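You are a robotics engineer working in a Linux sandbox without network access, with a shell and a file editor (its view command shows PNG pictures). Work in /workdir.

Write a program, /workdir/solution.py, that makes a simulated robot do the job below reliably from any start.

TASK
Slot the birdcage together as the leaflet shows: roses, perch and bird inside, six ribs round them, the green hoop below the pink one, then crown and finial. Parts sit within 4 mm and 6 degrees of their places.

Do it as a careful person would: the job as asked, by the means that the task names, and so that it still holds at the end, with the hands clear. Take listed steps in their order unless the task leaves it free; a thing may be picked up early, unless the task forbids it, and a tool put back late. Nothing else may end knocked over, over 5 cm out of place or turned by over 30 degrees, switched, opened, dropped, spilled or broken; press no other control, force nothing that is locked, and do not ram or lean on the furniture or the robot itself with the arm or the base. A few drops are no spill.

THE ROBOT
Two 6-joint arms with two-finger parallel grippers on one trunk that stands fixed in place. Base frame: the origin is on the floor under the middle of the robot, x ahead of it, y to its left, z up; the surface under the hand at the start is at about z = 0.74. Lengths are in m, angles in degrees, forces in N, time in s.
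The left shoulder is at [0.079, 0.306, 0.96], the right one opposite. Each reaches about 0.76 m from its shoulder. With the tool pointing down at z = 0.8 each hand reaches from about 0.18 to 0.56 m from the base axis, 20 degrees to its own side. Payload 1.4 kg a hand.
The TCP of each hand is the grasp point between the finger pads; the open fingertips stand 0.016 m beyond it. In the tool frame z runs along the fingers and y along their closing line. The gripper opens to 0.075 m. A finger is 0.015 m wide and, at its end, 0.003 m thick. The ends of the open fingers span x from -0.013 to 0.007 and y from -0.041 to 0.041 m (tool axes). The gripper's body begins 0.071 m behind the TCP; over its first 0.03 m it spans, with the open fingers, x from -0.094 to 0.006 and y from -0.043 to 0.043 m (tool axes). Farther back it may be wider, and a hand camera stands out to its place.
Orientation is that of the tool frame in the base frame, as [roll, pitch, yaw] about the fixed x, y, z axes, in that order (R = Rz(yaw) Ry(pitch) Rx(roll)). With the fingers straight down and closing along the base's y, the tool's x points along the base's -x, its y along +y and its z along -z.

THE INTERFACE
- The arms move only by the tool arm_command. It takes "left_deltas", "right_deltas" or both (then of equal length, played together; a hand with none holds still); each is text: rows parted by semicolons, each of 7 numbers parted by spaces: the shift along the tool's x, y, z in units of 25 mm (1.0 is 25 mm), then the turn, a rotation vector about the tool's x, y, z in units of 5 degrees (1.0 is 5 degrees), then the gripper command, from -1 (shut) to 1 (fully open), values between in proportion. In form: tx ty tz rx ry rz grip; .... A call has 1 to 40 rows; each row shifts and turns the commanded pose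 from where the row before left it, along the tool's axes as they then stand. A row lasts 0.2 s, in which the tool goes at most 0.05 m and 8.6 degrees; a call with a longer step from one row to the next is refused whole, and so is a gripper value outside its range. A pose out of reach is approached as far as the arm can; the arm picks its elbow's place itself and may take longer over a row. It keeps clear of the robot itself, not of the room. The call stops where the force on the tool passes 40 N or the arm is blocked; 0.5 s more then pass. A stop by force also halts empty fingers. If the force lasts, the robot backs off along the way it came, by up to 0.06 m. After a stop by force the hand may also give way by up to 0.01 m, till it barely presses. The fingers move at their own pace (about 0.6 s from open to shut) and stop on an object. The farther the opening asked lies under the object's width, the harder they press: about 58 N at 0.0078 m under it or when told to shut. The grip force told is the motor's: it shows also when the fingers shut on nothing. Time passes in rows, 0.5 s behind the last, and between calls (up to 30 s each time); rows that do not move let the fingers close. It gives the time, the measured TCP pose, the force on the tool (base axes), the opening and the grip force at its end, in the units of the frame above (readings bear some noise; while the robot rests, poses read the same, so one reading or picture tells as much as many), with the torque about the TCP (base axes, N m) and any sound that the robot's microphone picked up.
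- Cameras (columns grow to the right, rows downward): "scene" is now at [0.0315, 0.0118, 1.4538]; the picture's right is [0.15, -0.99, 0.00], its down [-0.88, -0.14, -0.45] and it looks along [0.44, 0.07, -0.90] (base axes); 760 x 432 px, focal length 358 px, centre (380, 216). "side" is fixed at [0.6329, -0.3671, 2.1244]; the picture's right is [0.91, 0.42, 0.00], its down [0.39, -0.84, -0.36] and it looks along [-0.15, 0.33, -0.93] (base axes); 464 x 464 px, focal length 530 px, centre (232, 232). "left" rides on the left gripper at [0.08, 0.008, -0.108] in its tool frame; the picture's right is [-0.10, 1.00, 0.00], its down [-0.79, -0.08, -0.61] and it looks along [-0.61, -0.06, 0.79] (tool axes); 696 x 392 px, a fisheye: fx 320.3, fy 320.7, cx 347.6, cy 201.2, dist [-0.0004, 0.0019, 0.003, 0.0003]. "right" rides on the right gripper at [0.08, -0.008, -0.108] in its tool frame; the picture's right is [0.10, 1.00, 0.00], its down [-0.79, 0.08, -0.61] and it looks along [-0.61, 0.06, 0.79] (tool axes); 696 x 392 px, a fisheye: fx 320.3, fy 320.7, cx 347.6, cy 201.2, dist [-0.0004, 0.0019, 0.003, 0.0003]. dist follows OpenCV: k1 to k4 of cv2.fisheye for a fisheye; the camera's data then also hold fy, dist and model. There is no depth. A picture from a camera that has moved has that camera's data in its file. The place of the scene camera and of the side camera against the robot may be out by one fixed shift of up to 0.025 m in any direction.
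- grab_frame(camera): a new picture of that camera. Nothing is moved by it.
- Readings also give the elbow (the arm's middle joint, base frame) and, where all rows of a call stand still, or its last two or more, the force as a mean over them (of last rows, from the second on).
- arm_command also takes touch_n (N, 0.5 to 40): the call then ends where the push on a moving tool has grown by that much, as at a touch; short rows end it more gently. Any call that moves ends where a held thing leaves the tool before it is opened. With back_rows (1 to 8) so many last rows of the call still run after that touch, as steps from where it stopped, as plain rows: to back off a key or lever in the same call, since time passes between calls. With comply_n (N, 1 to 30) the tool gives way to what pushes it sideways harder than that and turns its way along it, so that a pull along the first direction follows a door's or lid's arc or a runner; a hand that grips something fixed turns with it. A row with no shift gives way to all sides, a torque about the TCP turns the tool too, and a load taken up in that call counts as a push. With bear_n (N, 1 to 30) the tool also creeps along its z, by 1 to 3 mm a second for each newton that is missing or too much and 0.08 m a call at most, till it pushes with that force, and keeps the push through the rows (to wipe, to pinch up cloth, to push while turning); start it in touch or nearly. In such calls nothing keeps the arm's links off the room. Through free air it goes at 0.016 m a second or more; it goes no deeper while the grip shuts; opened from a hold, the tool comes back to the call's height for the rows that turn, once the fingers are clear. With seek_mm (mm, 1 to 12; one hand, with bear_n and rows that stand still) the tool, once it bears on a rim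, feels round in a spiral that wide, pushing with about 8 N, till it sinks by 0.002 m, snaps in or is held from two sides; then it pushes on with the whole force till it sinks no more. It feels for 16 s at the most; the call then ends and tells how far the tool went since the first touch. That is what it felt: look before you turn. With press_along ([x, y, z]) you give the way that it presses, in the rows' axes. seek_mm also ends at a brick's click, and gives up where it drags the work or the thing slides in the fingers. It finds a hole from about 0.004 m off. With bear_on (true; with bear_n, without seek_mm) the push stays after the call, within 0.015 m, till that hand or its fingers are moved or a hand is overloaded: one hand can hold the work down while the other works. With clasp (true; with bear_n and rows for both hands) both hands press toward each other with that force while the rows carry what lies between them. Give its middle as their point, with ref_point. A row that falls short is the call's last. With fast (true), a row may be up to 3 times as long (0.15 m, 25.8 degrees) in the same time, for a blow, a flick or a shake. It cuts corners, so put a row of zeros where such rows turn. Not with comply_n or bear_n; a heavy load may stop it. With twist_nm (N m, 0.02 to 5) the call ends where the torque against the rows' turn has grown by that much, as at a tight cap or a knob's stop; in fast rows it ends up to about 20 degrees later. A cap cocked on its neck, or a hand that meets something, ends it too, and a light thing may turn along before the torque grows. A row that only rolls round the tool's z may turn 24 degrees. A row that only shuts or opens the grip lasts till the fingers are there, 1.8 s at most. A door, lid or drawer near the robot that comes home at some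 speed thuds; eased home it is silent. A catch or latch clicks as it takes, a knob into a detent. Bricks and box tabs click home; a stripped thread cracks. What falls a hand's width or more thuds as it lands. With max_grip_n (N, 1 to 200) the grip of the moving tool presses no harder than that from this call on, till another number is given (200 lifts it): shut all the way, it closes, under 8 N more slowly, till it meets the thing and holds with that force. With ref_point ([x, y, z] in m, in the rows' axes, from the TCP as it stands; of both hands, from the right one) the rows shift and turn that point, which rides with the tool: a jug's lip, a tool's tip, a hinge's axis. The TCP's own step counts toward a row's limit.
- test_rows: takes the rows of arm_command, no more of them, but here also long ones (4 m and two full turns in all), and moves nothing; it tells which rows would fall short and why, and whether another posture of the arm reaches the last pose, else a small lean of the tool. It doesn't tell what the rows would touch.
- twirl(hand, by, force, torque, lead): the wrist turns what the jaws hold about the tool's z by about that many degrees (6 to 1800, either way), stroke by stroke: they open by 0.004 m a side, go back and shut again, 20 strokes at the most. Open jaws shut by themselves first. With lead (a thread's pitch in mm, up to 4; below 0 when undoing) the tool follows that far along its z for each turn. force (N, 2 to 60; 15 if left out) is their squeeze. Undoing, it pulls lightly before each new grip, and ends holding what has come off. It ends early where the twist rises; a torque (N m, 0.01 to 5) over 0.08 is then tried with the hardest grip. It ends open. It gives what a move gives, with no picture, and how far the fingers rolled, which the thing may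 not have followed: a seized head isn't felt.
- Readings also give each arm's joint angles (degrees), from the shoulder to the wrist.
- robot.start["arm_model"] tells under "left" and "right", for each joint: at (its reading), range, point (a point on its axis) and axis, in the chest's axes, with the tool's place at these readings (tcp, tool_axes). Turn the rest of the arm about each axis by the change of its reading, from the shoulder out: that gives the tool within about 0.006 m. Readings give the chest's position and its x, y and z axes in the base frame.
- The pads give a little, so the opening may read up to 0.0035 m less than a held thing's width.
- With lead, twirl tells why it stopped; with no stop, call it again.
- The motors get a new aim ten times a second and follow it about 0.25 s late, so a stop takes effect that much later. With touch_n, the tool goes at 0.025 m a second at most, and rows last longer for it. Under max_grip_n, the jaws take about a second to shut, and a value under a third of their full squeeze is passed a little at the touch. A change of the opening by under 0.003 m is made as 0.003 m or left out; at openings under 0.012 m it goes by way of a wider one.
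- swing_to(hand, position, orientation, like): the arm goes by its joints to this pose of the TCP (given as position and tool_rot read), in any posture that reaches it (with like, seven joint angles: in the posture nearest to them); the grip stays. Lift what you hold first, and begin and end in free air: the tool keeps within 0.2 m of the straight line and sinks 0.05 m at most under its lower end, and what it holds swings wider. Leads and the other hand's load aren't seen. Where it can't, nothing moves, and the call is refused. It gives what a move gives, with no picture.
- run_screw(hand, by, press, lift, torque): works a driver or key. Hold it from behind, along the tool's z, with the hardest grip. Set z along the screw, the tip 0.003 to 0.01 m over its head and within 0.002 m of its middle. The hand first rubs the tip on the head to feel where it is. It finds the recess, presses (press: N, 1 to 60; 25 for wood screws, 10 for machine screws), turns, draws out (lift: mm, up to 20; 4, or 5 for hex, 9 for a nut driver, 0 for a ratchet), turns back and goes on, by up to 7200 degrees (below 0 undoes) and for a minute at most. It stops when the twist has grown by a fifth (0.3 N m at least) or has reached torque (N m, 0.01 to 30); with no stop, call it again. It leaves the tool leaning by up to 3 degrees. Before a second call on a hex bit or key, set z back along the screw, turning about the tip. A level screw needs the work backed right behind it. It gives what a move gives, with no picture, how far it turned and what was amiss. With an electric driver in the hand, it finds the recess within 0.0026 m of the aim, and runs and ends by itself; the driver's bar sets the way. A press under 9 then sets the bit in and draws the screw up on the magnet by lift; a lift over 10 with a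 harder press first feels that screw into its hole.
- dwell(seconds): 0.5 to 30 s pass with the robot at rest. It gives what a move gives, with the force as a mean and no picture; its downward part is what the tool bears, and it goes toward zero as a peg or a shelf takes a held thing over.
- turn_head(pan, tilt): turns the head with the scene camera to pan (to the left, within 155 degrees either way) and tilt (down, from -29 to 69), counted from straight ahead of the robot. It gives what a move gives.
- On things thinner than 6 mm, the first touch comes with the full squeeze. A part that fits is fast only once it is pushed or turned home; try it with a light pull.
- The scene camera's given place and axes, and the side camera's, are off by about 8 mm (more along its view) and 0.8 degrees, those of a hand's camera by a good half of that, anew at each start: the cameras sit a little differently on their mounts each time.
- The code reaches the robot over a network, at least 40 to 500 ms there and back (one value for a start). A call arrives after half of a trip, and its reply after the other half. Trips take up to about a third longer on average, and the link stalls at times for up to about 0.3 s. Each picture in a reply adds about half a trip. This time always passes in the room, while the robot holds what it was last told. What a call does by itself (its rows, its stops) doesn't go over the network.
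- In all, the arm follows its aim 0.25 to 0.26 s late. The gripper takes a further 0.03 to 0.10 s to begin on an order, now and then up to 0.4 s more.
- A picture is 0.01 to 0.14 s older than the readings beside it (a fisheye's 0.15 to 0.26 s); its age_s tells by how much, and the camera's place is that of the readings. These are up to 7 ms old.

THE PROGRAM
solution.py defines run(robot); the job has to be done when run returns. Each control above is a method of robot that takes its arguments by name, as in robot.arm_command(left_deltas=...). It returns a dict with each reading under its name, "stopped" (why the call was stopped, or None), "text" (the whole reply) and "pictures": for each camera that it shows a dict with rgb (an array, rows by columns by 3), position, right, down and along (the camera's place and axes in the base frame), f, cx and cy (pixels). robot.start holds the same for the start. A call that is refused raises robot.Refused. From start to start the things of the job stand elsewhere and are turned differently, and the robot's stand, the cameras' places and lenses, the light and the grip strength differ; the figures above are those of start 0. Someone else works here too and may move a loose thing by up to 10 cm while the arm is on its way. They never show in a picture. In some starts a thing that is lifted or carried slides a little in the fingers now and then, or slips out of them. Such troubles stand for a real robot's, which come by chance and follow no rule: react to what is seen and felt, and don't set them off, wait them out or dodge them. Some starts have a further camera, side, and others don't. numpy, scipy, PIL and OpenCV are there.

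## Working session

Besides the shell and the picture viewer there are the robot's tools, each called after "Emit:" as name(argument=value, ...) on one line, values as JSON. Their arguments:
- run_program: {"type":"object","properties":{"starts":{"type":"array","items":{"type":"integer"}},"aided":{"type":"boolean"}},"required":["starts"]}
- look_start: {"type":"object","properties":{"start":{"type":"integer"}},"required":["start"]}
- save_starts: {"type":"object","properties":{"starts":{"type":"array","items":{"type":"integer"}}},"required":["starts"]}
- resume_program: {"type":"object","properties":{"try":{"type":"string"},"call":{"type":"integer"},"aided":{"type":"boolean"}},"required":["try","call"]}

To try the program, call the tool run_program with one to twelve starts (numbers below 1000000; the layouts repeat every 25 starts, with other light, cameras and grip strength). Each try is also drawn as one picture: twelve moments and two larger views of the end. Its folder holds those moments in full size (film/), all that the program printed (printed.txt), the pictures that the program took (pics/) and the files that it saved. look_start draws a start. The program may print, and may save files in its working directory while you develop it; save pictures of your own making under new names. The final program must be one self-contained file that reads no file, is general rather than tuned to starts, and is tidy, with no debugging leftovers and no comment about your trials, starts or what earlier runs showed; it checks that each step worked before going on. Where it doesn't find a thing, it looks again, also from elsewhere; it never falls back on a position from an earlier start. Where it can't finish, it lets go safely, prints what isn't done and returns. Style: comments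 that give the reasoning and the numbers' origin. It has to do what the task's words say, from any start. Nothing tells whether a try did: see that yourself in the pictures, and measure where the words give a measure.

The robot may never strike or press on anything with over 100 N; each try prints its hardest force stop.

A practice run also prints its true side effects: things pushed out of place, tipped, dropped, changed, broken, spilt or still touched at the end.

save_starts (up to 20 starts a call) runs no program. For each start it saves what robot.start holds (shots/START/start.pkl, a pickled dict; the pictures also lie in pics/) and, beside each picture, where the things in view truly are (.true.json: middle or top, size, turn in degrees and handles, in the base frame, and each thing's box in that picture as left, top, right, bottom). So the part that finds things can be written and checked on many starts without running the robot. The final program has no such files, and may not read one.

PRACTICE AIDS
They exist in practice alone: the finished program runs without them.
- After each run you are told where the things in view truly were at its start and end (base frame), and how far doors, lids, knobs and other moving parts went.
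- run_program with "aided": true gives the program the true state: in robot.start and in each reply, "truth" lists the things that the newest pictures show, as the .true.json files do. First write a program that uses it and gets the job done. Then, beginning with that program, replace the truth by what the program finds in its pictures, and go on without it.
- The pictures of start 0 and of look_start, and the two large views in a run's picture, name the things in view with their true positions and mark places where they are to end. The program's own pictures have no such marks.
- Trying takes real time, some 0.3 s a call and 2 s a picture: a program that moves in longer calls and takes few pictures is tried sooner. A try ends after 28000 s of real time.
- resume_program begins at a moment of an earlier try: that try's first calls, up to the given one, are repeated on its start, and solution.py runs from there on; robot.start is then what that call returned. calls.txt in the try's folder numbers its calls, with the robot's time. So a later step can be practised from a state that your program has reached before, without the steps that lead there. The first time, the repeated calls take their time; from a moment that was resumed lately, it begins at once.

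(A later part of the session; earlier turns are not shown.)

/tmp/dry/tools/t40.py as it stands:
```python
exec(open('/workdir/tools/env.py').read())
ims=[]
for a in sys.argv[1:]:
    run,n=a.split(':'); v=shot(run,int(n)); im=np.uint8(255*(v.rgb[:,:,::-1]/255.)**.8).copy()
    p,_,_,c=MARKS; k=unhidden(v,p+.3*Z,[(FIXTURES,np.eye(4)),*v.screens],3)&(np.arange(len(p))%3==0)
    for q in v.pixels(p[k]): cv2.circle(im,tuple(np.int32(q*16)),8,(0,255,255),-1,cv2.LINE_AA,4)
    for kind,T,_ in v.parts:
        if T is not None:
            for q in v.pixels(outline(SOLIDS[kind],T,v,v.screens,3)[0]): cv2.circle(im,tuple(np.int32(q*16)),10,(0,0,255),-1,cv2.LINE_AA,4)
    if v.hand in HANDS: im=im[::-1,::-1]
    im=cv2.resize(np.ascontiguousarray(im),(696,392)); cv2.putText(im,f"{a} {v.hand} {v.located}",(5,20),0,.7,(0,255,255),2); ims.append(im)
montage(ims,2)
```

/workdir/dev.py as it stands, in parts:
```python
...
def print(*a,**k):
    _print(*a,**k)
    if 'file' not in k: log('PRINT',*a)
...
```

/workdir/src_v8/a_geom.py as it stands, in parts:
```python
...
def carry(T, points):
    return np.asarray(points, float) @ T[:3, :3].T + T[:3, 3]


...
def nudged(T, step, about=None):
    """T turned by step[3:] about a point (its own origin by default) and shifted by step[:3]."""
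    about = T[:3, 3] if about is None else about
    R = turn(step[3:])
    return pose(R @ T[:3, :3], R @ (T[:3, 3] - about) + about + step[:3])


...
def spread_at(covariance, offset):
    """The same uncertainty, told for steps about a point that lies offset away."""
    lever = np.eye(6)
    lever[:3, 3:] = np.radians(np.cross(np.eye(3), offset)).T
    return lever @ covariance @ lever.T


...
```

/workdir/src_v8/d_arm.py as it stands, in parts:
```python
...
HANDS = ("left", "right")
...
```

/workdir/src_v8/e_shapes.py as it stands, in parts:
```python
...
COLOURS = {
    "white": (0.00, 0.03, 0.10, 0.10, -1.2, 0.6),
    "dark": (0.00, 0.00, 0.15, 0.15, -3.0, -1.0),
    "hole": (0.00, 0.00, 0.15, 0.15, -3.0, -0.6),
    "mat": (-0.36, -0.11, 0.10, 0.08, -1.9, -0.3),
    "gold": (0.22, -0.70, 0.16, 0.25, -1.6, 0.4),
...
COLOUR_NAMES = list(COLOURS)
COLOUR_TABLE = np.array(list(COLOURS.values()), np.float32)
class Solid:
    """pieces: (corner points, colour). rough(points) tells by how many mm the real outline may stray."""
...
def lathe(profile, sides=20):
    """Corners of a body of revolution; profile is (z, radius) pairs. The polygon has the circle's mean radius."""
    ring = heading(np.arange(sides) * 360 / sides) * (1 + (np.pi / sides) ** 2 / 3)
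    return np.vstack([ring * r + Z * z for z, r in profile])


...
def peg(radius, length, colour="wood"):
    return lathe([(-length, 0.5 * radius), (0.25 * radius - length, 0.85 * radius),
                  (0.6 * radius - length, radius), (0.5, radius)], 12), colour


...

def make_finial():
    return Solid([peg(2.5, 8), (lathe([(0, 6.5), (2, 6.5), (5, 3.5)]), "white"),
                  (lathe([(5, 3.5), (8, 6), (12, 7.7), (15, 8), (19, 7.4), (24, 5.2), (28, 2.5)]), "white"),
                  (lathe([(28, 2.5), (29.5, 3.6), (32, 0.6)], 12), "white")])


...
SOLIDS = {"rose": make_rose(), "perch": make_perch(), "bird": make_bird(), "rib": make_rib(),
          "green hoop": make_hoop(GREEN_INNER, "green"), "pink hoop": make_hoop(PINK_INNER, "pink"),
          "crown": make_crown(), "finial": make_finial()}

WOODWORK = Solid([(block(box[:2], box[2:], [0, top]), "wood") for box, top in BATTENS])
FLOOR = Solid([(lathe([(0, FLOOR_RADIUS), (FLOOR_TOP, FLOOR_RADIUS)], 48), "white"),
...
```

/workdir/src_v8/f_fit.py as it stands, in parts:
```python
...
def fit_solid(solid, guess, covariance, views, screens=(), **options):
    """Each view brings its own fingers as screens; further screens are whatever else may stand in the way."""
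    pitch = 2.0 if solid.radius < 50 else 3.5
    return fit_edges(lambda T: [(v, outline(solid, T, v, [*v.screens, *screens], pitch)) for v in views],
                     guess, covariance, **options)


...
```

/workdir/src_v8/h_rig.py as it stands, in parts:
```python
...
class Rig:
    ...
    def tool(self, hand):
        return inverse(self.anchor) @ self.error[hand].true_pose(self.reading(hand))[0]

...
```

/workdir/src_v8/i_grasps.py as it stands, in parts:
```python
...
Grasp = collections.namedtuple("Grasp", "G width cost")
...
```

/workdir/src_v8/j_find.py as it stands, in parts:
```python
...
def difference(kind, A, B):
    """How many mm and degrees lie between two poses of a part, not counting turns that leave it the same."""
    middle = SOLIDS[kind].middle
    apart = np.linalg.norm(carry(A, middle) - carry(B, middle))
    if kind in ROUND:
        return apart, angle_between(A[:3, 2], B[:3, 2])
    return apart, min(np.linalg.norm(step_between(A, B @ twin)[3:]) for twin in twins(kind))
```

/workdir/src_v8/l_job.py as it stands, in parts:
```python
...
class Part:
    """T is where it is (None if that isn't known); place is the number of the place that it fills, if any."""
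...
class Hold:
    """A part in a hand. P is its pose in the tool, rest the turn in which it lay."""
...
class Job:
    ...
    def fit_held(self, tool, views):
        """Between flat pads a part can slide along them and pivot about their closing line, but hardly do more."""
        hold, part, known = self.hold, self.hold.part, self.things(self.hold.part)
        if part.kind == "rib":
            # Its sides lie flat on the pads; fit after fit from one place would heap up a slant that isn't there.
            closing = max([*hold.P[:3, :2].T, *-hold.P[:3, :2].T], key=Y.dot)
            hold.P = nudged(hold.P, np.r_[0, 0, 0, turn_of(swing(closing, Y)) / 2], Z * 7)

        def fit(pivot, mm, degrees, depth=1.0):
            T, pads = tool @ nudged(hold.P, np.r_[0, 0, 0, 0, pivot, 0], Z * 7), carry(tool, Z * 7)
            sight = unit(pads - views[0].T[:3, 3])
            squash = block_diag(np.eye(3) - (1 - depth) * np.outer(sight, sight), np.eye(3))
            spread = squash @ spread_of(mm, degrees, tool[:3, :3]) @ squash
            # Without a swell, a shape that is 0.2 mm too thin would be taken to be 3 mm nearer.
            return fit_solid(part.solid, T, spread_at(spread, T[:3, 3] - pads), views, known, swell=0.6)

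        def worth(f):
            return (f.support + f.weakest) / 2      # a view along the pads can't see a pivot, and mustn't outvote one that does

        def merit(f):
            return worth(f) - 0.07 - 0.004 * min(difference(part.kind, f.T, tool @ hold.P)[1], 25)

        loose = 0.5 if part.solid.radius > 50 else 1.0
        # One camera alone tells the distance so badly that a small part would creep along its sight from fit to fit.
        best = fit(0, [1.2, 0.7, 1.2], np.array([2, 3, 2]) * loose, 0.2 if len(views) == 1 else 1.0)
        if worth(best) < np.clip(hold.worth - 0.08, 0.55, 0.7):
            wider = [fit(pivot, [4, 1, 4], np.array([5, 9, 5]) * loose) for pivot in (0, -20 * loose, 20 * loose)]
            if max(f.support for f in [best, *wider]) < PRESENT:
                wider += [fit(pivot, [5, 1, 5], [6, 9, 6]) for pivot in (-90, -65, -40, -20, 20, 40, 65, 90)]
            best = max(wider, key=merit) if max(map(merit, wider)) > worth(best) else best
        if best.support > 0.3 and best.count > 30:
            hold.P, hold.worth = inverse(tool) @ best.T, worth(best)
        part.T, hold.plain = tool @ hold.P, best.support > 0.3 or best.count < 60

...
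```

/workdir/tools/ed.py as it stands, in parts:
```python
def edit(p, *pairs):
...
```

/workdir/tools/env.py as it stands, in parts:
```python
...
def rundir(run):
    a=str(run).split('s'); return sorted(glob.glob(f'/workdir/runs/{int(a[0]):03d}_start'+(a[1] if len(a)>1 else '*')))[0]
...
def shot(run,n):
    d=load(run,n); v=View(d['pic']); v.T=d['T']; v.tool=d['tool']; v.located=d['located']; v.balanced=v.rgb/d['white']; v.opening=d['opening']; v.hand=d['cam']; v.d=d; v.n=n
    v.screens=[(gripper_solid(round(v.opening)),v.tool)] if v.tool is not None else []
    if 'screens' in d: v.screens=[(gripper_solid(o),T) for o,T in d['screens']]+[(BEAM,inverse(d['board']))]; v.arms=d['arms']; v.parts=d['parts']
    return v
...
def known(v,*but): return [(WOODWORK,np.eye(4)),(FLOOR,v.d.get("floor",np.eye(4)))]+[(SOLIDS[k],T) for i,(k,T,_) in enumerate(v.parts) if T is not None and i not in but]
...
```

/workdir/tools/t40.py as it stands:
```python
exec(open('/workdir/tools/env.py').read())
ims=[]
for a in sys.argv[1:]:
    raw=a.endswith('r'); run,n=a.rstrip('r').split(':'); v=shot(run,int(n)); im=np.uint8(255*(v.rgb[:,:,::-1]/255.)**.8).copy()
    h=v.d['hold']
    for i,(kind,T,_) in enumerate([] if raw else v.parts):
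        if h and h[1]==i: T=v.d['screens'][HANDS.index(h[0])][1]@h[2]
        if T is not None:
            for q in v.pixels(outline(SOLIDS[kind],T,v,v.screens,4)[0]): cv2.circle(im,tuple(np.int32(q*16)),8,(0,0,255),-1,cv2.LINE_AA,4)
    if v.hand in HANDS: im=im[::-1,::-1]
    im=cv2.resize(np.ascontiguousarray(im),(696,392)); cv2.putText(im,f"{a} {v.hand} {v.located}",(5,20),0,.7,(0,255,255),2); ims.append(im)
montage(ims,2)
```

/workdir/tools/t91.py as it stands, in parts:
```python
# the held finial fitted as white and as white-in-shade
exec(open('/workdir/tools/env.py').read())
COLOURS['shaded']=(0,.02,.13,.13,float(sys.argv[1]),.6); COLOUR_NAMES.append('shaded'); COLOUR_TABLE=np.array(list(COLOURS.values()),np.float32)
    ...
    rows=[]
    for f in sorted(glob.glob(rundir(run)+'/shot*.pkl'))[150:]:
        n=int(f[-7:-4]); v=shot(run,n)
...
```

```bash
cd /workdir && export OMP_NUM_THREADS=1 OPENBLAS_NUM_THREADS=1; (timeout 500 python tools/t91.py -1.8 22s94 21s67 17s27 > /tmp/a.txt 2>&1) & (timeout 500 python tools/t91.py -1.5 22s94 21s67 17s27 > /tmp/b.txt 2>&1); wait; for f in a b; do sed 's/ sc [0-9.]*>/ sc /g; s/ d[0-9.]*//g; s/wrong //g' /tmp/$f.txt | cut -c1-1300; done
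```

```text
22s94 205o 0.65>0.69 (0.42>0.54) sc 0.1 | 206o 0.50>0.49 (0.40>0.39) sc 0.2 | 207w 0.63>0.59 (0.11>0.16) sc 0.6 | 208o 0.48>0.51 (0.39>0.38) sc 0.2 | 209w 0.63>0.49 (0.25>0.31) sc 1.0 | 210o 0.24>0.57 (0.19>0.41) sc 0.6 | 211w 0.57>0.00 (0.19>0.00) sc 3.4 | 212o 0.48>0.50 (0.39>0.36) sc 0.3 | 213o 0.51>0.61 (0.39>0.49) sc 0.2 | 214w 0.92>0.75 (0.39>0.60) sc 5.0 | 215o 0.48>0.60 (0.43>0.49) sc 0.4 | 216w 0.86>0.73 (0.35>0.35) sc 3.3 | 217o 0.41>0.71 (0.29>0.49) sc 0.5 | 218w 0.91>0.84 (0.69>0.65) sc 1.8 | 219o 0.38>0.69 (0.27>0.49) sc 17.5 | 220w 0.82>0.81 (0.58>0.65) sc 5.7
21s67 209o 0.53>0.58 (0.39>0.42) sc 2.4 | 210o 0.66>0.57 (0.52>0.38) sc 0.7 | 211w 0.91>0.76 (0.51>0.46) sc 6.6 | 212o 0.67>0.57 (0.47>0.42) sc 0.2 | 213w 0.84>0.68 (0.46>0.45) sc 0.4 | 214o 0.47>0.72 (0.18>0.35) sc 1.3 | 215w 0.92>0.83 (0.58>0.53) sc 0.6 | 216o 0.44>0.69 (0.16>0.45) sc 0.3 | 217w 0.95>0.90 (0.63>0.51) sc 0.3
17s27 195o 0.39>0.33 (0.32>0.25) sc 1.2 | 196o 0.65>0.48 (0.53>0.36) sc 0.3 | 197w 0.86>0.75 (0.63>0.56) sc 0.8 | 198o 0.61>0.53 (0.51>0.39) sc 0.2 | 199w 0.96>0.75 (0.64>0.58) sc 3.7 | 200o 0.44>0.65 (0.33>0.43) sc 0.8 | 201w 0.94>0.87 (0.73>0.63) sc 0.4 | 202o 0.46>0.66 (0.29>0.42) sc 0.7 | 203w 0.96>0.88 (0.61>0.55) sc 0.8
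22s94 205o 0.65>0.67 (0.42>0.47) sc 0.1 | 206o 0.50>0.43 (0.40>0.38) sc 0.2 | 207w 0.63>0.57 (0.11>0.16) sc 0.6 | 208o 0.48>0.43 (0.39>0.38) sc 0.5 | 209w 0.63>0.49 (0.25>0.31) sc 1.0 | 210o 0.24>0.45 (0.19>0.34) sc 0.6 | 211w 0.57>0.00 (0.19>0.00) sc 3.4 | 212o 0.48>0.43 (0.39>0.34) sc 0.3 | 213o 0.51>0.53 (0.39>0.47) sc 0.2 | 214w 0.92>0.77 (0.39>0.41) sc 5.1 | 215o 0.48>0.50 (0.43>0.45) sc 0.4 | 216w 0.86>0.76 (0.35>0.39) sc 2.0 | 217o 0.41>0.61 (0.29>0.46) sc 0.6 | 218w 0.91>0.89 (0.69>0.68) sc 1.7 | 219o 0.38>0.60 (0.27>0.45) sc 17.2 | 220w 0.82>0.85 (0.58>0.55) sc 5.7
21s67 209o 0.53>0.49 (0.39>0.38) sc 2.5 | 210o 0.66>0.55 (0.52>0.43) sc 15.5 | 211w 0.91>0.80 (0.51>0.44) sc 6.3 | 212o 0.67>0.55 (0.47>0.43) sc 0.2 | 213w 0.84>0.71 (0.46>0.44) sc 0.4 | 214o 0.47>0.68 (0.18>0.31) sc 1.3 | 215w 0.92>0.91 (0.58>0.54) sc 0.8 | 216o 0.44>0.61 (0.16>0.28) sc 0.3 | 217w 0.95>0.96 (0.63>0.59) sc 0.3
17s27 195o 0.39>0.24 (0.32>0.23) sc 5.9 | 196o 0.65>0.47 (0.53>0.37) sc 0.3 | 197w 0.86>0.77 (0.63>0.62) sc 0.6 | 198o 0.61>0.51 (0.51>0.40) sc 0.2 | 199w 0.96>0.77 (0.64>0.58) sc 4.0 | 200o 0.44>0.61 (0.33>0.44) sc 0.9 | 201w 0.94>0.89 (0.73>0.70) sc 0.4 | 202o 0.46>0.63 (0.29>0.44) sc 0.7 | 203w 0.96>0.94 (0.61>0.62) sc 0.8
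```

```bash
cd /workdir && ls -la runs/019_start70 runs/018_start59 runs/020_start45 2>/dev/null | head -20; grep -H "finial" runs/0*/printed.txt | cut -c1-170 | head -30; sed -n '/^def peg/,/^def /p' src/e_shapes.py
```

```text
runs/018_start59:
total 16
drwxr-xr-x  2 agent agent 12288 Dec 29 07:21 .
drwxr-xr-x 81 agent agent  4096 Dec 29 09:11 ..

runs/019_start70:
total 16
drwxr-xr-x  2 agent agent 12288 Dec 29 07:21 .
drwxr-xr-x 81 agent agent  4096 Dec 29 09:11 ..

runs/020_start45:
total 8
drwxr-xr-x  2 agent agent 4096 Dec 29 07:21 .
drwxr-xr-x 81 agent agent 4096 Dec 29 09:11 ..
runs/004_start1/printed.txt:[{'name': 'small pink rose', 'centre': [0.348, 0.15, 0.762], 'size': [0.028, 0.028, 0.033], 'yaw': 143.0, 'tilt': 0, 'foot_top_z': [0.746, 0.7
runs/011_start6/printed.txt:Not in place: bird, rib, rib, rib, rib, rib, rib, green hoop, pink hoop, crown, finial
runs/011_start7/printed.txt:Not in place: rose, perch, bird, rib, rib, rib, rib, rib, rib, green hoop, pink hoop, crown, finial
runs/011_start8/printed.txt:Not in place: bird, rib, rib, rib, rib, rib, rib, green hoop, pink hoop, crown, finial
runs/015_start36/printed.txt:Not in place: rib, rib, rib, rib, rib, green hoop, pink hoop, crown, finial
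runs/015_start42/printed.txt:Trying again, as the finial doesn't go into its place
runs/015_start42/printed.txt:Trying again, as the finial doesn't go into its place
runs/015_start42/printed.txt:Trying again, as the finial doesn't go into its place
runs/015_start42/printed.txt:Trying again, as the finial doesn't go into its place
runs/015_start42/printed.txt:Trying again, as the finial doesn't go into its place
runs/015_start42/printed.txt:Trying again, as the finial doesn't go into its place
runs/015_start42/printed.txt:Trying again, as the finial doesn't go into its place
runs/015_start42/printed.txt:Trying again, as the finial doesn't go into its place
runs/015_start42/printed.txt:Trying again, as the finial doesn't go into its place
runs/015_start42/printed.txt:Trying again, as the finial doesn't go into its place
runs/015_start42/printed.txt:Trying again, as the finial doesn't go into its place
runs/015_start42/printed.txt:Trying again, as the finial doesn't go into its place
runs/015_start42/printed.txt:Trying again, as the finial doesn't go into its place
runs/015_start42/printed.txt:Trying again, as the finial doesn't go into its place
runs/015_start42/printed.txt:Trying again, as the finial doesn't go into its place
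runs/015_start42/printed.txt:Trying again, as the finial is not to be seen in its place
runs/015_start42/printed.txt:Trying again, as neither hand can get at the finial
runs/015_start42/printed.txt:Trying again, as neither hand can get at the finial
runs/015_start42/printed.txt:Not in place: finial
runs/015_start48/printed.txt:Not in place: rib, rib, rib, rib, rib, green hoop, pink hoop, crown, finial
runs/016_start25/printed.txt:Not in place: rose, bird, rib, rib, rib, rib, rib, rib, green hoop, pink hoop, crown, finial
runs/016_start28/printed.txt:Not in place: rose, rose, rose, perch, bird, rib, rib, rib, rib, rib, rib, green hoop, pink hoop, crown, finial
runs/016_start30/printed.txt:Not in place: bird, rib, rib, rib, rib, rib, rib, green hoop, pink hoop, crown, finial
runs/017_start31/printed.txt:Not in place: finial
runs/017_start41/printed.txt:Trying again, as the finial is no longer where it was
def peg(radius, length, colour="wood"):
    return lathe([(-length, 0.5 * radius), (0.25 * radius - length, 0.85 * radius),
                  (0.6 * radius - length, radius), (0.5, radius)], 12), colour


def make_rose():
```

```bash
cd /workdir && export OMP_NUM_THREADS=1 OPENBLAS_NUM_THREADS=1; cat > tools/t92.py <<'E'
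# fit_held on recorded finial holds, from beliefs that are pivoted; white against white-in-shade
exec(open('/workdir/tools/env.py').read())
COLOURS['shaded']=(0,.02,.13,.13,-3,.6); COLOUR_NAMES.append('shaded'); COLOUR_TABLE=np.array(list(COLOURS.values()),np.float32)
S0=SOLIDS['finial']; S1=copy.copy(S0); S1.colours=np.full(len(S0.colours),COLOUR_NAMES.index('shaded'))
for run in sys.argv[1:]:
    V=[]
    for f in sorted(glob.glob(rundir(run)+'/shot*.pkl'))[150:]:
        v=shot(run,int(f[-7:-4]))
        if v.d['hold'] and v.parts[v.d['hold'][1]][0]=='finial' and v.hand in HANDS: V.append(v)
    for k,v in enumerate(V):
        hand,i,P=v.d['hold']
        if v.hand!=hand: continue
        views=[v]+[w for w in V[k+1:k+2] if w.hand!=hand]
        for w in views: w.screens=views[-1].screens
        nxt=V[k+len(views)].d['hold'][2] if k+len(views)<len(V) else P
        line='%s %d/%d'%(run,v.n,len(views))
        for S in (S0,S1):
            line+='  |'
            for piv in (0,8,-15,25,-40):
                J=Job.__new__(Job); part=Part('finial'); part.solid=S; part.T=v.tool@P; J.things=lambda *a:known(v,i)
                J.hold=Hold(hand,part,nudged(nxt,np.r_[0,0,0,0,piv,0],Z*7),Grasp(None,16,0),15); J.hold.worth=.6
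                J.fit_held(v.tool,views); h=J.hold
                line+=' %4.1f%s'%(np.linalg.norm(carry(h.P,-Z*8)-carry(nxt,-Z*8)),' ' if h.plain else '!')+('(%.2f)'%h.worth if piv==0 else '')
        print(line,flush=True)
E
(timeout 550 python tools/t92.py 22s94 > /tmp/a.txt 2>&1) & (timeout 550 python tools/t92.py 21s67 17s27 > /tmp/b.txt 2>&1); wait; cat /tmp/a.txt /tmp/b.txt
```

```text
22s94 205/1  |  0.2 (0.64)  1.0   1.7   9.1   1.9   |  0.4 (0.72)  1.7   2.0   8.8  16.7 
22s94 206/2  |  0.1 (0.51)  0.3   1.1   0.1   0.4   |  0.1 (0.63)  0.5   0.8   6.1   0.1 
22s94 208/2  |  0.0 (0.50)  0.3   1.2   9.2   0.2   |  0.2 (0.62)  0.5   6.4   8.7   0.2 
22s94 210/2  |  0.0!(0.60)  3.1!  5.8!  9.6! 13.4   |  0.3 (0.77)  1.1   1.3   8.8   0.3 
22s94 212/1  |  0.0 (0.49)  1.0   2.7   8.8  16.1   |  0.5 (0.62)  1.8   1.6   8.5  16.3 
22s94 213/2  |  0.1 (0.54)  0.7   4.0   0.5   0.1   |  0.3 (0.71)  1.0   0.9  10.5   0.2 
22s94 215/2  |  0.0 (0.53)  0.8   1.6   7.1   0.3   |  0.2 (0.70)  0.8   0.1   7.3   0.1 
22s94 217/2  |  0.2 (0.45)  1.6   2.3   9.3  17.0   |  0.4 (0.81)  1.5   1.4   9.5   0.1 
22s94 219/2  |  0.1 (0.42)  1.4   1.7   9.3  17.5   |  0.2 (0.81)  1.5   1.4   9.5   0.1 
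21s67 209/1  |  0.1 (0.54)  0.8   2.3   7.0   0.5   |  0.0 (0.59)  1.3   2.8   6.8  10.1 
21s67 210/2  |  0.0 (0.70)  0.3   1.1   4.9   0.2   |  0.0 (0.59)  0.4   1.7   0.2   0.1 
21s67 212/2  |  0.0 (0.69)  0.4   1.6   4.7   0.2   |  0.1 (0.56)  0.8   2.8   5.1  12.7 
21s67 214/2  |  0.1 (0.54)  1.0   2.7   0.1   0.5   |  0.1 (0.72)  1.1   2.5   0.1   0.5 
21s67 216/2  |  0.1 (0.52)  1.1   2.5   0.2   0.2   |  0.3 (0.69)  1.2   2.1   0.4   0.1 
17s27 195/1  |  0.1 (0.38)  1.2   2.8   8.9  24.3   |  0.1 (0.38)  1.7   3.9   7.7  12.8 
17s27 196/2  |  0.0 (0.67)  0.9   1.8   6.6   0.3   |  0.0 (0.52)  1.2   2.3   6.2  12.8 
17s27 198/2  |  0.1 (0.65)  0.9   1.7   9.2   0.4   |  0.1 (0.54)  1.2   2.3   6.0  14.6 
17s27 200/2  |  0.1 (0.49)  1.7   2.8   9.0  11.0   |  0.3 (0.68)  1.9   2.6   6.4   0.1 
17s27 202/2  |  0.7 (0.53)  2.1   2.3   6.1  12.5   |  0.7 (0.69)  2.2   2.3   6.5   0.2 
```

```bash
cd /workdir && export OMP_NUM_THREADS=1 OPENBLAS_NUM_THREADS=1; python - <<'E'
s=open('/workdir/tools/t92.py').read()
s=s.replace("for run in sys.argv[1:]:","""import inspect,textwrap
_t=open('/workdir/src/l_job.py').read(); _t=textwrap.dedent(_t[_t.index('    def fit_held'):_t.index('    def check_sight')])
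_t=_t.replace('return worth(f) - 0.07 - 0.004 * min(difference(part.kind, f.T, tool @ hold.P)[1], 25)','return worth(f) - HC*(0.07 + 0.004 * min(difference(part.kind, f.T, tool @ hold.P)[1], 25))').replace('for pivot in (0, -20 * loose, 20 * loose)','for pivot in PIV').replace('np.clip(hold.worth - 0.08, 0.55, 0.7)','TRIG(hold)')
exec(_t); Job.fit_held=fit_held
PIV=(0,-20,20,-40,40); HC=.25; TRIG=lambda h:.7
for run in sys.argv[1:]:""")
open('/workdir/tools/t93.py','w').write(s)
E
(timeout 550 python tools/t93.py 22s94 > /tmp/a.txt 2>&1) & (timeout 550 python tools/t93.py 21s67 17s27 > /tmp/b.txt 2>&1); wait; cat /tmp/a.txt /tmp/b.txt
```

```text
22s94 205/1  |  0.2 (0.64)  1.0   2.1   2.1   1.9   |  0.4 (0.72)  1.7   2.0   1.5   1.2 
22s94 206/2  |  0.1 (0.51)  0.3   0.1   0.1   0.1   |  0.1 (0.63)  0.5   0.8   0.1   0.1 
22s94 208/2  |  0.0 (0.50)  0.3   0.1   0.1   0.2   |  0.2 (0.62)  0.5   0.2   0.3   0.2 
22s94 210/2  | 13.5 (0.34)  3.1! 13.2  13.5  13.4   |  0.3 (0.77)  1.1   1.3   0.2   0.4 
22s94 212/1  |  0.0 (0.49)  1.0   2.0   2.0   1.9   |  0.5 (0.62)  1.8   1.8   1.8   1.9 
22s94 213/2  |  0.1 (0.54)  0.7   0.1   0.5   0.1   |  0.3 (0.71)  1.0   0.9   0.5   0.4 
22s94 215/2  |  0.0 (0.53)  0.8   0.5   0.5   0.3   |  0.2 (0.70)  0.8   0.3   0.3   0.1 
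22s94 217/2  |  0.2 (0.45)  1.6   0.1   0.1   0.2   |  0.4 (0.81)  1.5   1.4   1.0   0.1 
22s94 219/2  |  0.1 (0.42)  1.4   1.7   0.3   0.2   |  0.2 (0.81)  1.5   1.4   0.1   0.3 
21s67 209/1  |  0.1 (0.54)  0.8   0.6   0.6   0.9   |  0.0 (0.59)  1.3   2.8   0.2   0.5 
21s67 210/2  |  0.0 (0.70)  0.3   1.1   0.1   0.1   |  0.0 (0.59)  0.4   1.7   0.2   0.0 
21s67 212/2  |  0.0 (0.69)  0.4   1.6   0.1   0.2   |  0.1 (0.56)  0.8   2.8   0.2   0.0 
21s67 214/2  |  0.1 (0.54)  1.0   2.7   0.3   0.5   |  0.1 (0.72)  1.1   2.5   0.3   0.5 
21s67 216/2  |  0.1 (0.52)  1.1   2.5   0.2   0.1   |  0.3 (0.69)  1.2   2.1   0.4   0.1 
17s27 195/1  | 27.6 (0.46) 24.6  24.3   8.9  24.3   | 24.7 (0.48) 25.2  25.0  24.6  12.8 
17s27 196/2  |  0.0 (0.67)  0.9   1.8   0.2   0.3   |  0.0 (0.52)  1.2   2.3   0.3   0.5 
17s27 198/2  |  0.1 (0.65)  0.9   0.0   0.0   0.1   |  0.1 (0.54)  1.2   2.3   0.2   0.4 
17s27 200/2  |  0.1 (0.49)  1.7   2.8   0.4   0.2   |  0.3 (0.68)  1.9   0.0   0.0   0.1 
17s27 202/2  |  0.7 (0.53)  2.1   2.3   0.5   0.2   |  0.7 (0.69)  2.2   2.3   0.4   0.2 
```

```bash
cd /workdir && export OMP_NUM_THREADS=1 OPENBLAS_NUM_THREADS=1; cat > tools/t94.py <<'E'
# fit_held on recorded two-view holds of small parts, from pivoted beliefs: present code against a lighter handicap
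exec(open('/workdir/tools/env.py').read())
import textwrap
old=Job.fit_held
_t=open('/workdir/src/l_job.py').read(); _t=textwrap.dedent(_t[_t.index('    def fit_held'):_t.index('    def check_sight')])
_t=_t.replace('return worth(f) - 0.07 - 0.004 * min(difference(part.kind, f.T, tool @ hold.P)[1], 25)','return worth(f) - .3*(0.07 + 0.004 * min(difference(part.kind, f.T, tool @ hold.P)[1], 25))').replace('for pivot in (0, -20 * loose, 20 * loose)','for pivot in (0,-20,20,-40,40)').replace('np.clip(hold.worth - 0.08, 0.55, 0.7)','.7')
exec(_t); new=fit_held
for run in sys.argv[1:]:
    V=[]
    for f in sorted(glob.glob(rundir(run)+'/shot*.pkl'))[:100]:
        v=shot(run,int(f[-7:-4]))
        if v.d['hold'] and v.parts[v.d['hold'][1]][0] in('rose','perch','bird') and v.hand in HANDS: V.append(v)
    res=collections.defaultdict(list)
    for k,v in enumerate(V[:-2]):
        hand,i,P=v.d['hold']; w=V[k+1]; kind=v.parts[i][0]
        if v.hand!=hand or w.hand==hand or V[k+2].d['hold'][:2]!=(hand,i) or not w.located: continue
        views=[v,w]; v.screens=w.screens; nxt=V[k+2].d['hold'][2]; e=[]
        for fn in (old,new):
            for piv in (0,22,-30):
                J=Job.__new__(Job); part=Part(kind); part.T=v.tool@P; J.things=lambda *a:known(v,i)
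                J.hold=Hold(hand,part,nudged(nxt,np.r_[0,0,0,0,piv,0],Z*7),Grasp(None,16,0),15); J.hold.worth=.75
                fn(J,v.tool,views); h=J.hold; e.append(np.linalg.norm(carry(h.P,-Z*8)-carry(nxt,-Z*8)))
                if piv==0 and fn is old: wo=h.worth
        res[kind].append((v.n,wo,*e))
    for kind,r in res.items():
        r=np.array(r); print(run,kind,len(r),'worth %.2f'%r[:,1].mean(),'wrong old',(r[:,2:5]>3).sum(0),'new',(r[:,5:]>3).sum(0),'moved from right:',[(int(a[0]),round(a[5],1)) for a in r if a[5]>1.2],flush=True)
E
(timeout 560 python tools/t94.py 22s94 17s31 17s46 > /tmp/a.txt 2>&1) & (timeout 560 python tools/t94.py 21s67 17s27 > /tmp/b.txt 2>&1); wait; cat /tmp/a.txt /tmp/b.txt
```

```text
22s94 rose 6 worth 0.76 wrong old [0 0 0] new [0 0 0] moved from right: []
22s94 perch 2 worth 0.91 wrong old [0 0 0] new [0 0 0] moved from right: []
22s94 bird 3 worth 0.68 wrong old [0 0 0] new [0 0 0] moved from right: []
17s31 rose 7 worth 0.78 wrong old [0 2 3] new [0 5 3] moved from right: []
17s31 perch 2 worth 0.90 wrong old [0 0 0] new [0 0 0] moved from right: []
17s31 bird 3 worth 0.68 wrong old [0 0 0] new [0 0 0] moved from right: []
17s46 rose 7 worth 0.80 wrong old [0 6 3] new [0 5 0] moved from right: []
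17s46 perch 2 worth 0.89 wrong old [0 0 0] new [0 0 0] moved from right: []
17s46 bird 5 worth 0.63 wrong old [0 1 1] new [1 1 1] moved from right: [(60, np.float64(22.3))]
21s67 rose 6 worth 0.83 wrong old [0 1 2] new [0 1 2] moved from right: []
21s67 perch 2 worth 0.89 wrong old [0 0 0] new [0 0 0] moved from right: []
21s67 bird 3 worth 0.63 wrong old [0 0 0] new [0 0 0] moved from right: []
17s27 rose 6 worth 0.77 wrong old [0 4 4] new [1 2 2] moved from right: [(10, np.float64(7.6))]
17s27 perch 2 worth 0.90 wrong old [0 0 0] new [0 0 0] moved from right: []
17s27 bird 3 worth 0.71 wrong old [0 0 0] new [0 0 0] moved from right: []
```

```bash
cd /workdir && export OMP_NUM_THREADS=1 OPENBLAS_NUM_THREADS=1; python - <<'E'
exec(open('/workdir/tools/ed.py').read())
edit('src/e_shapes.py',('''    "dark": (0.00''','''    "shaded": (0.00, 0.02, 0.13, 0.13, -3.0, 0.6),          # white, which between the fingers may look nearly black
    "dark": (0.00'''),
(('def make_finial():','\n\n\n'),'''def make_finial(colour="white", peg_colour="wood"):
    return Solid([peg(2.5, 8, peg_colour), (lathe([(0, 6.5), (2, 6.5), (5, 3.5)]), colour),
                  (lathe([(5, 3.5), (8, 6), (12, 7.7), (15, 8), (19, 7.4), (24, 5.2), (28, 2.5)]), colour),
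                  (lathe([(28, 2.5), (29.5, 3.6), (32, 0.6)], 12), colour)])'''),
('''"finial": make_finial()}
''','''"finial": make_finial()}
HELD_FINIAL = make_finial("shaded", "shaded")
'''))
edit('src/l_job.py',
('''        if part.kind == "rib":
            # Its sides lie flat''','''        # The finial's egg fits however it is pivoted, so its peg makes only a small difference, which takes two views to trust.
        keen = part.kind == "finial" and len(views) > 1
        if part.kind == "rib":
            # Its sides lie flat'''),
('''            return fit_solid(part.solid, T, spread_at(spread, T[:3, 3] - pads), views, known, swell=0.6)''',
'''            return fit_solid(HELD_FINIAL if keen else part.solid, T, spread_at(spread, T[:3, 3] - pads), views, known, swell=0.6)'''),
('''            return worth(f) - 0.07 - 0.004 * min(difference(part.kind, f.T, tool @ hold.P)[1], 25)''',
'''            return worth(f) - (0.3 if keen else 1) * (0.07 + 0.004 * min(difference(part.kind, f.T, tool @ hold.P)[1], 25))'''),
(('        if worth(best) < np.clip(hold.worth','            if max(f.support for f in'),'''        if worth(best) < (0.7 if keen else np.clip(hold.worth - 0.08, 0.55, 0.7)):
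            pivots = (0, -20, 20, -40, 40) if keen else (0, -20 * loose, 20 * loose)
            wider = [fit(pivot, [4, 1, 4], np.array([5, 9, 5]) * loose) for pivot in pivots]
'''))
E
sed -i "s/^COLOURS\['shaded'\].*$//; s/for S in (S0,S1):/for S in (S0,):/" tools/t92.py; timeout 400 python tools/t92.py 22s94 17s27; sed -n '161,166p;464,472p;494,501p;696,701p' runs/022_start69/log.txt | cut -c1-150
```

```text
22s94 205/1  |  0.2 (0.64)  1.0   1.7   9.1   1.9 
22s94 206/2  |  0.1 (0.63)  0.5   0.8   0.1   0.1 
22s94 208/2  |  0.2 (0.62)  0.5   0.2   0.3   0.2 
22s94 210/2  |  0.3 (0.77)  1.1   1.3   0.2   0.4 
22s94 212/1  |  0.0 (0.49)  1.0   2.7   8.8  16.1 
22s94 213/2  |  0.3 (0.71)  1.0   0.9   0.5   0.4 
22s94 215/2  |  0.2 (0.70)  0.8   0.3   0.3   0.1 
22s94 217/2  |  0.4 (0.81)  1.5   1.4   1.0   0.1 
22s94 219/2  |  0.2 (0.81)  1.5   1.4   0.1   0.3 
17s27 195/1  |  0.1 (0.38)  1.2   2.8   8.9  24.3 
17s27 196/2  |  0.0 (0.52)  1.2   2.3   0.3   0.5 
17s27 198/2  |  0.1 (0.54)  1.2   2.3   0.2   0.4 
17s27 200/2  |  0.3 (0.68)  1.9   0.0   0.9   0.1 
17s27 202/2  |  0.7 (0.69)  2.2   2.3   0.4   0.2 
  684   pick rib at [ 58.6 -77.5  26.6] tilt 89.4 yaw 142.6 axis 53: r w18 @[5, 10, 21] 46/55/r-7 open 36.0 c5.5
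  690      #104 arm r 5  F [-1.  0. -1.] w 35.9/0N 
  693      #105 shot 40 r  [ 0.5 -0.6  0.   0.  -0.  -0.1] 
  697    =sight False None
  697 PRINT Trying again, as the rib is no longer where it was
  697   search rib
 1805    =refit rib sup 0.67 n 327 off [-0.2  0.1  0.1] 1.10
 1805   fetch  [state 286] t=577
 1805   pick rib at [148.9 165.7  -1.1] tilt 89.0 yaw 110.4 axis -160: l w14 @[1, -10, 77] 29/21/r-5 open 32.0 c5.9
 1814      #287 arm l 6  F [-1. -0. -0.] w 32.1/0N 
 1815      #288 shot 112 l  [ 0.1 -1.3 -0.   0.   0.1 -0.1] 
 1818    =sight False None
 1818 PRINT Trying again, as the rib is no longer where it was
 1818   search rib
 1832      #289 arm l 15  F [2. 1. 1.] w 32.1/0N 
 1960    =refit rib sup 0.65 n 324 off [-0.3  0.3 -0.1] 1.00
 1961   fetch  [state 305] t=635
 1961   pick rib at [154.3 166.8  -0.5] tilt 88.9 yaw 108.8 axis -161: l w12.5 @[2, -10, 60] 29/20/r-5 open 30.5 c6.3
 1970      #306 arm l 7  F [-1. -0.  0.] w 30.5/0N 
 1971      #307 shot 122 l  [0.3 0.3 0.2 0.  0.  0.1] 
 1974    =sight False None
 1974 PRINT Trying again, as the rib is no longer where it was
 1974   search rib
 2923   pick rib at [ -7.7 111.   19.2] tilt 78.9 yaw 131.0 axis 41: l w12.5 @[2, -1, 56] 41/44/r-7 open 30.5 c2.5
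 2936      #428 arm r 15  F [1. 0. 1.] w 74.8/0N 
 2945      #429 arm l 11  F [-0.  1. -0.] w 30.8/0N 
 2946      #430 shot 183 l  [-0.1  0.2 -0.   0.1  0.  -0.1] 
 2951    =sight False None
 2951 PRINT Trying again, as the rib is no longer where it was
```

```bash
cd /workdir && export OMP_NUM_THREADS=1 OPENBLAS_NUM_THREADS=1; python tools/t40.py 22s69:112 22s69:122 22s69:40 22s69:183
```

```text
(no output)
```

View /workdir/v/a.png

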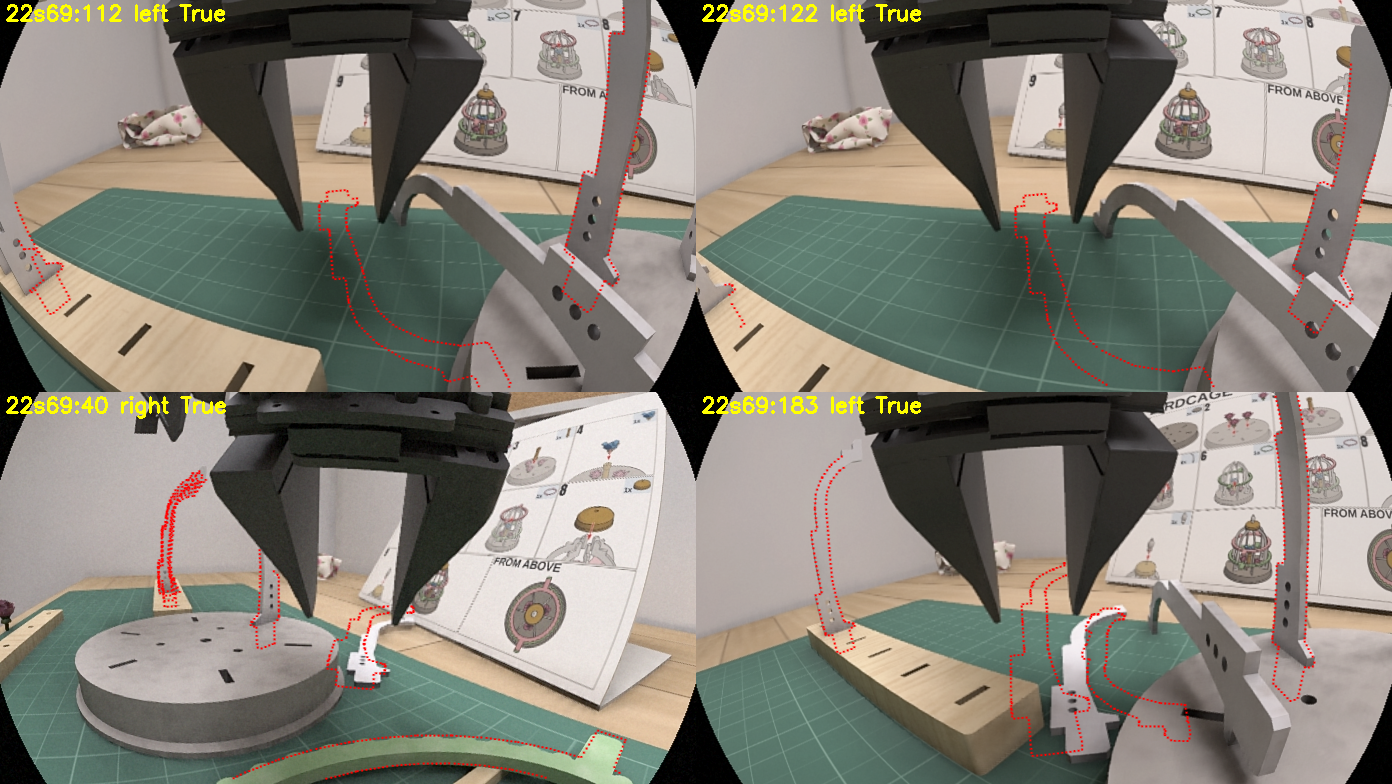

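```bash
cd /workdir; du -sh . runs/* 2>/dev/null | sort -h | tail -20; wc -l src/*.py; cat build.py
```

```text
2.9G	.
   101 src/a_geom.py
    73 src/b_view.py
    83 src/c_board.py
   139 src/d_arm.py
   176 src/e_shapes.py
   269 src/f_fit.py
   206 src/g_room.py
   206 src/h_rig.py
   195 src/i_grasps.py
   190 src/j_find.py
   213 src/k_plan.py
   793 src/l_job.py
  2644 total
"""build.py [dev]: solution.py = the src files in order; with dev, the recorder is appended."""
import glob,sys
text=''.join(open(f).read().rstrip('\n')+'\n\n\n' for f in sorted(glob.glob('/workdir/src/*.py'))).rstrip('\n')+'\n'
if 'dev' in sys.argv:
    dev=open('/workdir/dev.py').read(); dev=dev[dev.index('cv2.setNumThreads'):]
    text='import os\nos.environ["OMP_NUM_THREADS"]="1"; os.environ["OPENBLAS_NUM_THREADS"]="1"\n'+text+'\n\nimport pickle,time,sys,traceback\n'+dev+'\n'+open('/workdir/exp.py').read()+'''
_inner=run
def run(robot):
    try: _inner(Recorder(robot))
    except Exception:
        log(traceback.format_exc()); raise
'''
open('/workdir/solution.py','w').write(text); compile(text,'solution.py','exec'); print(text.count('\n'),'lines')
```

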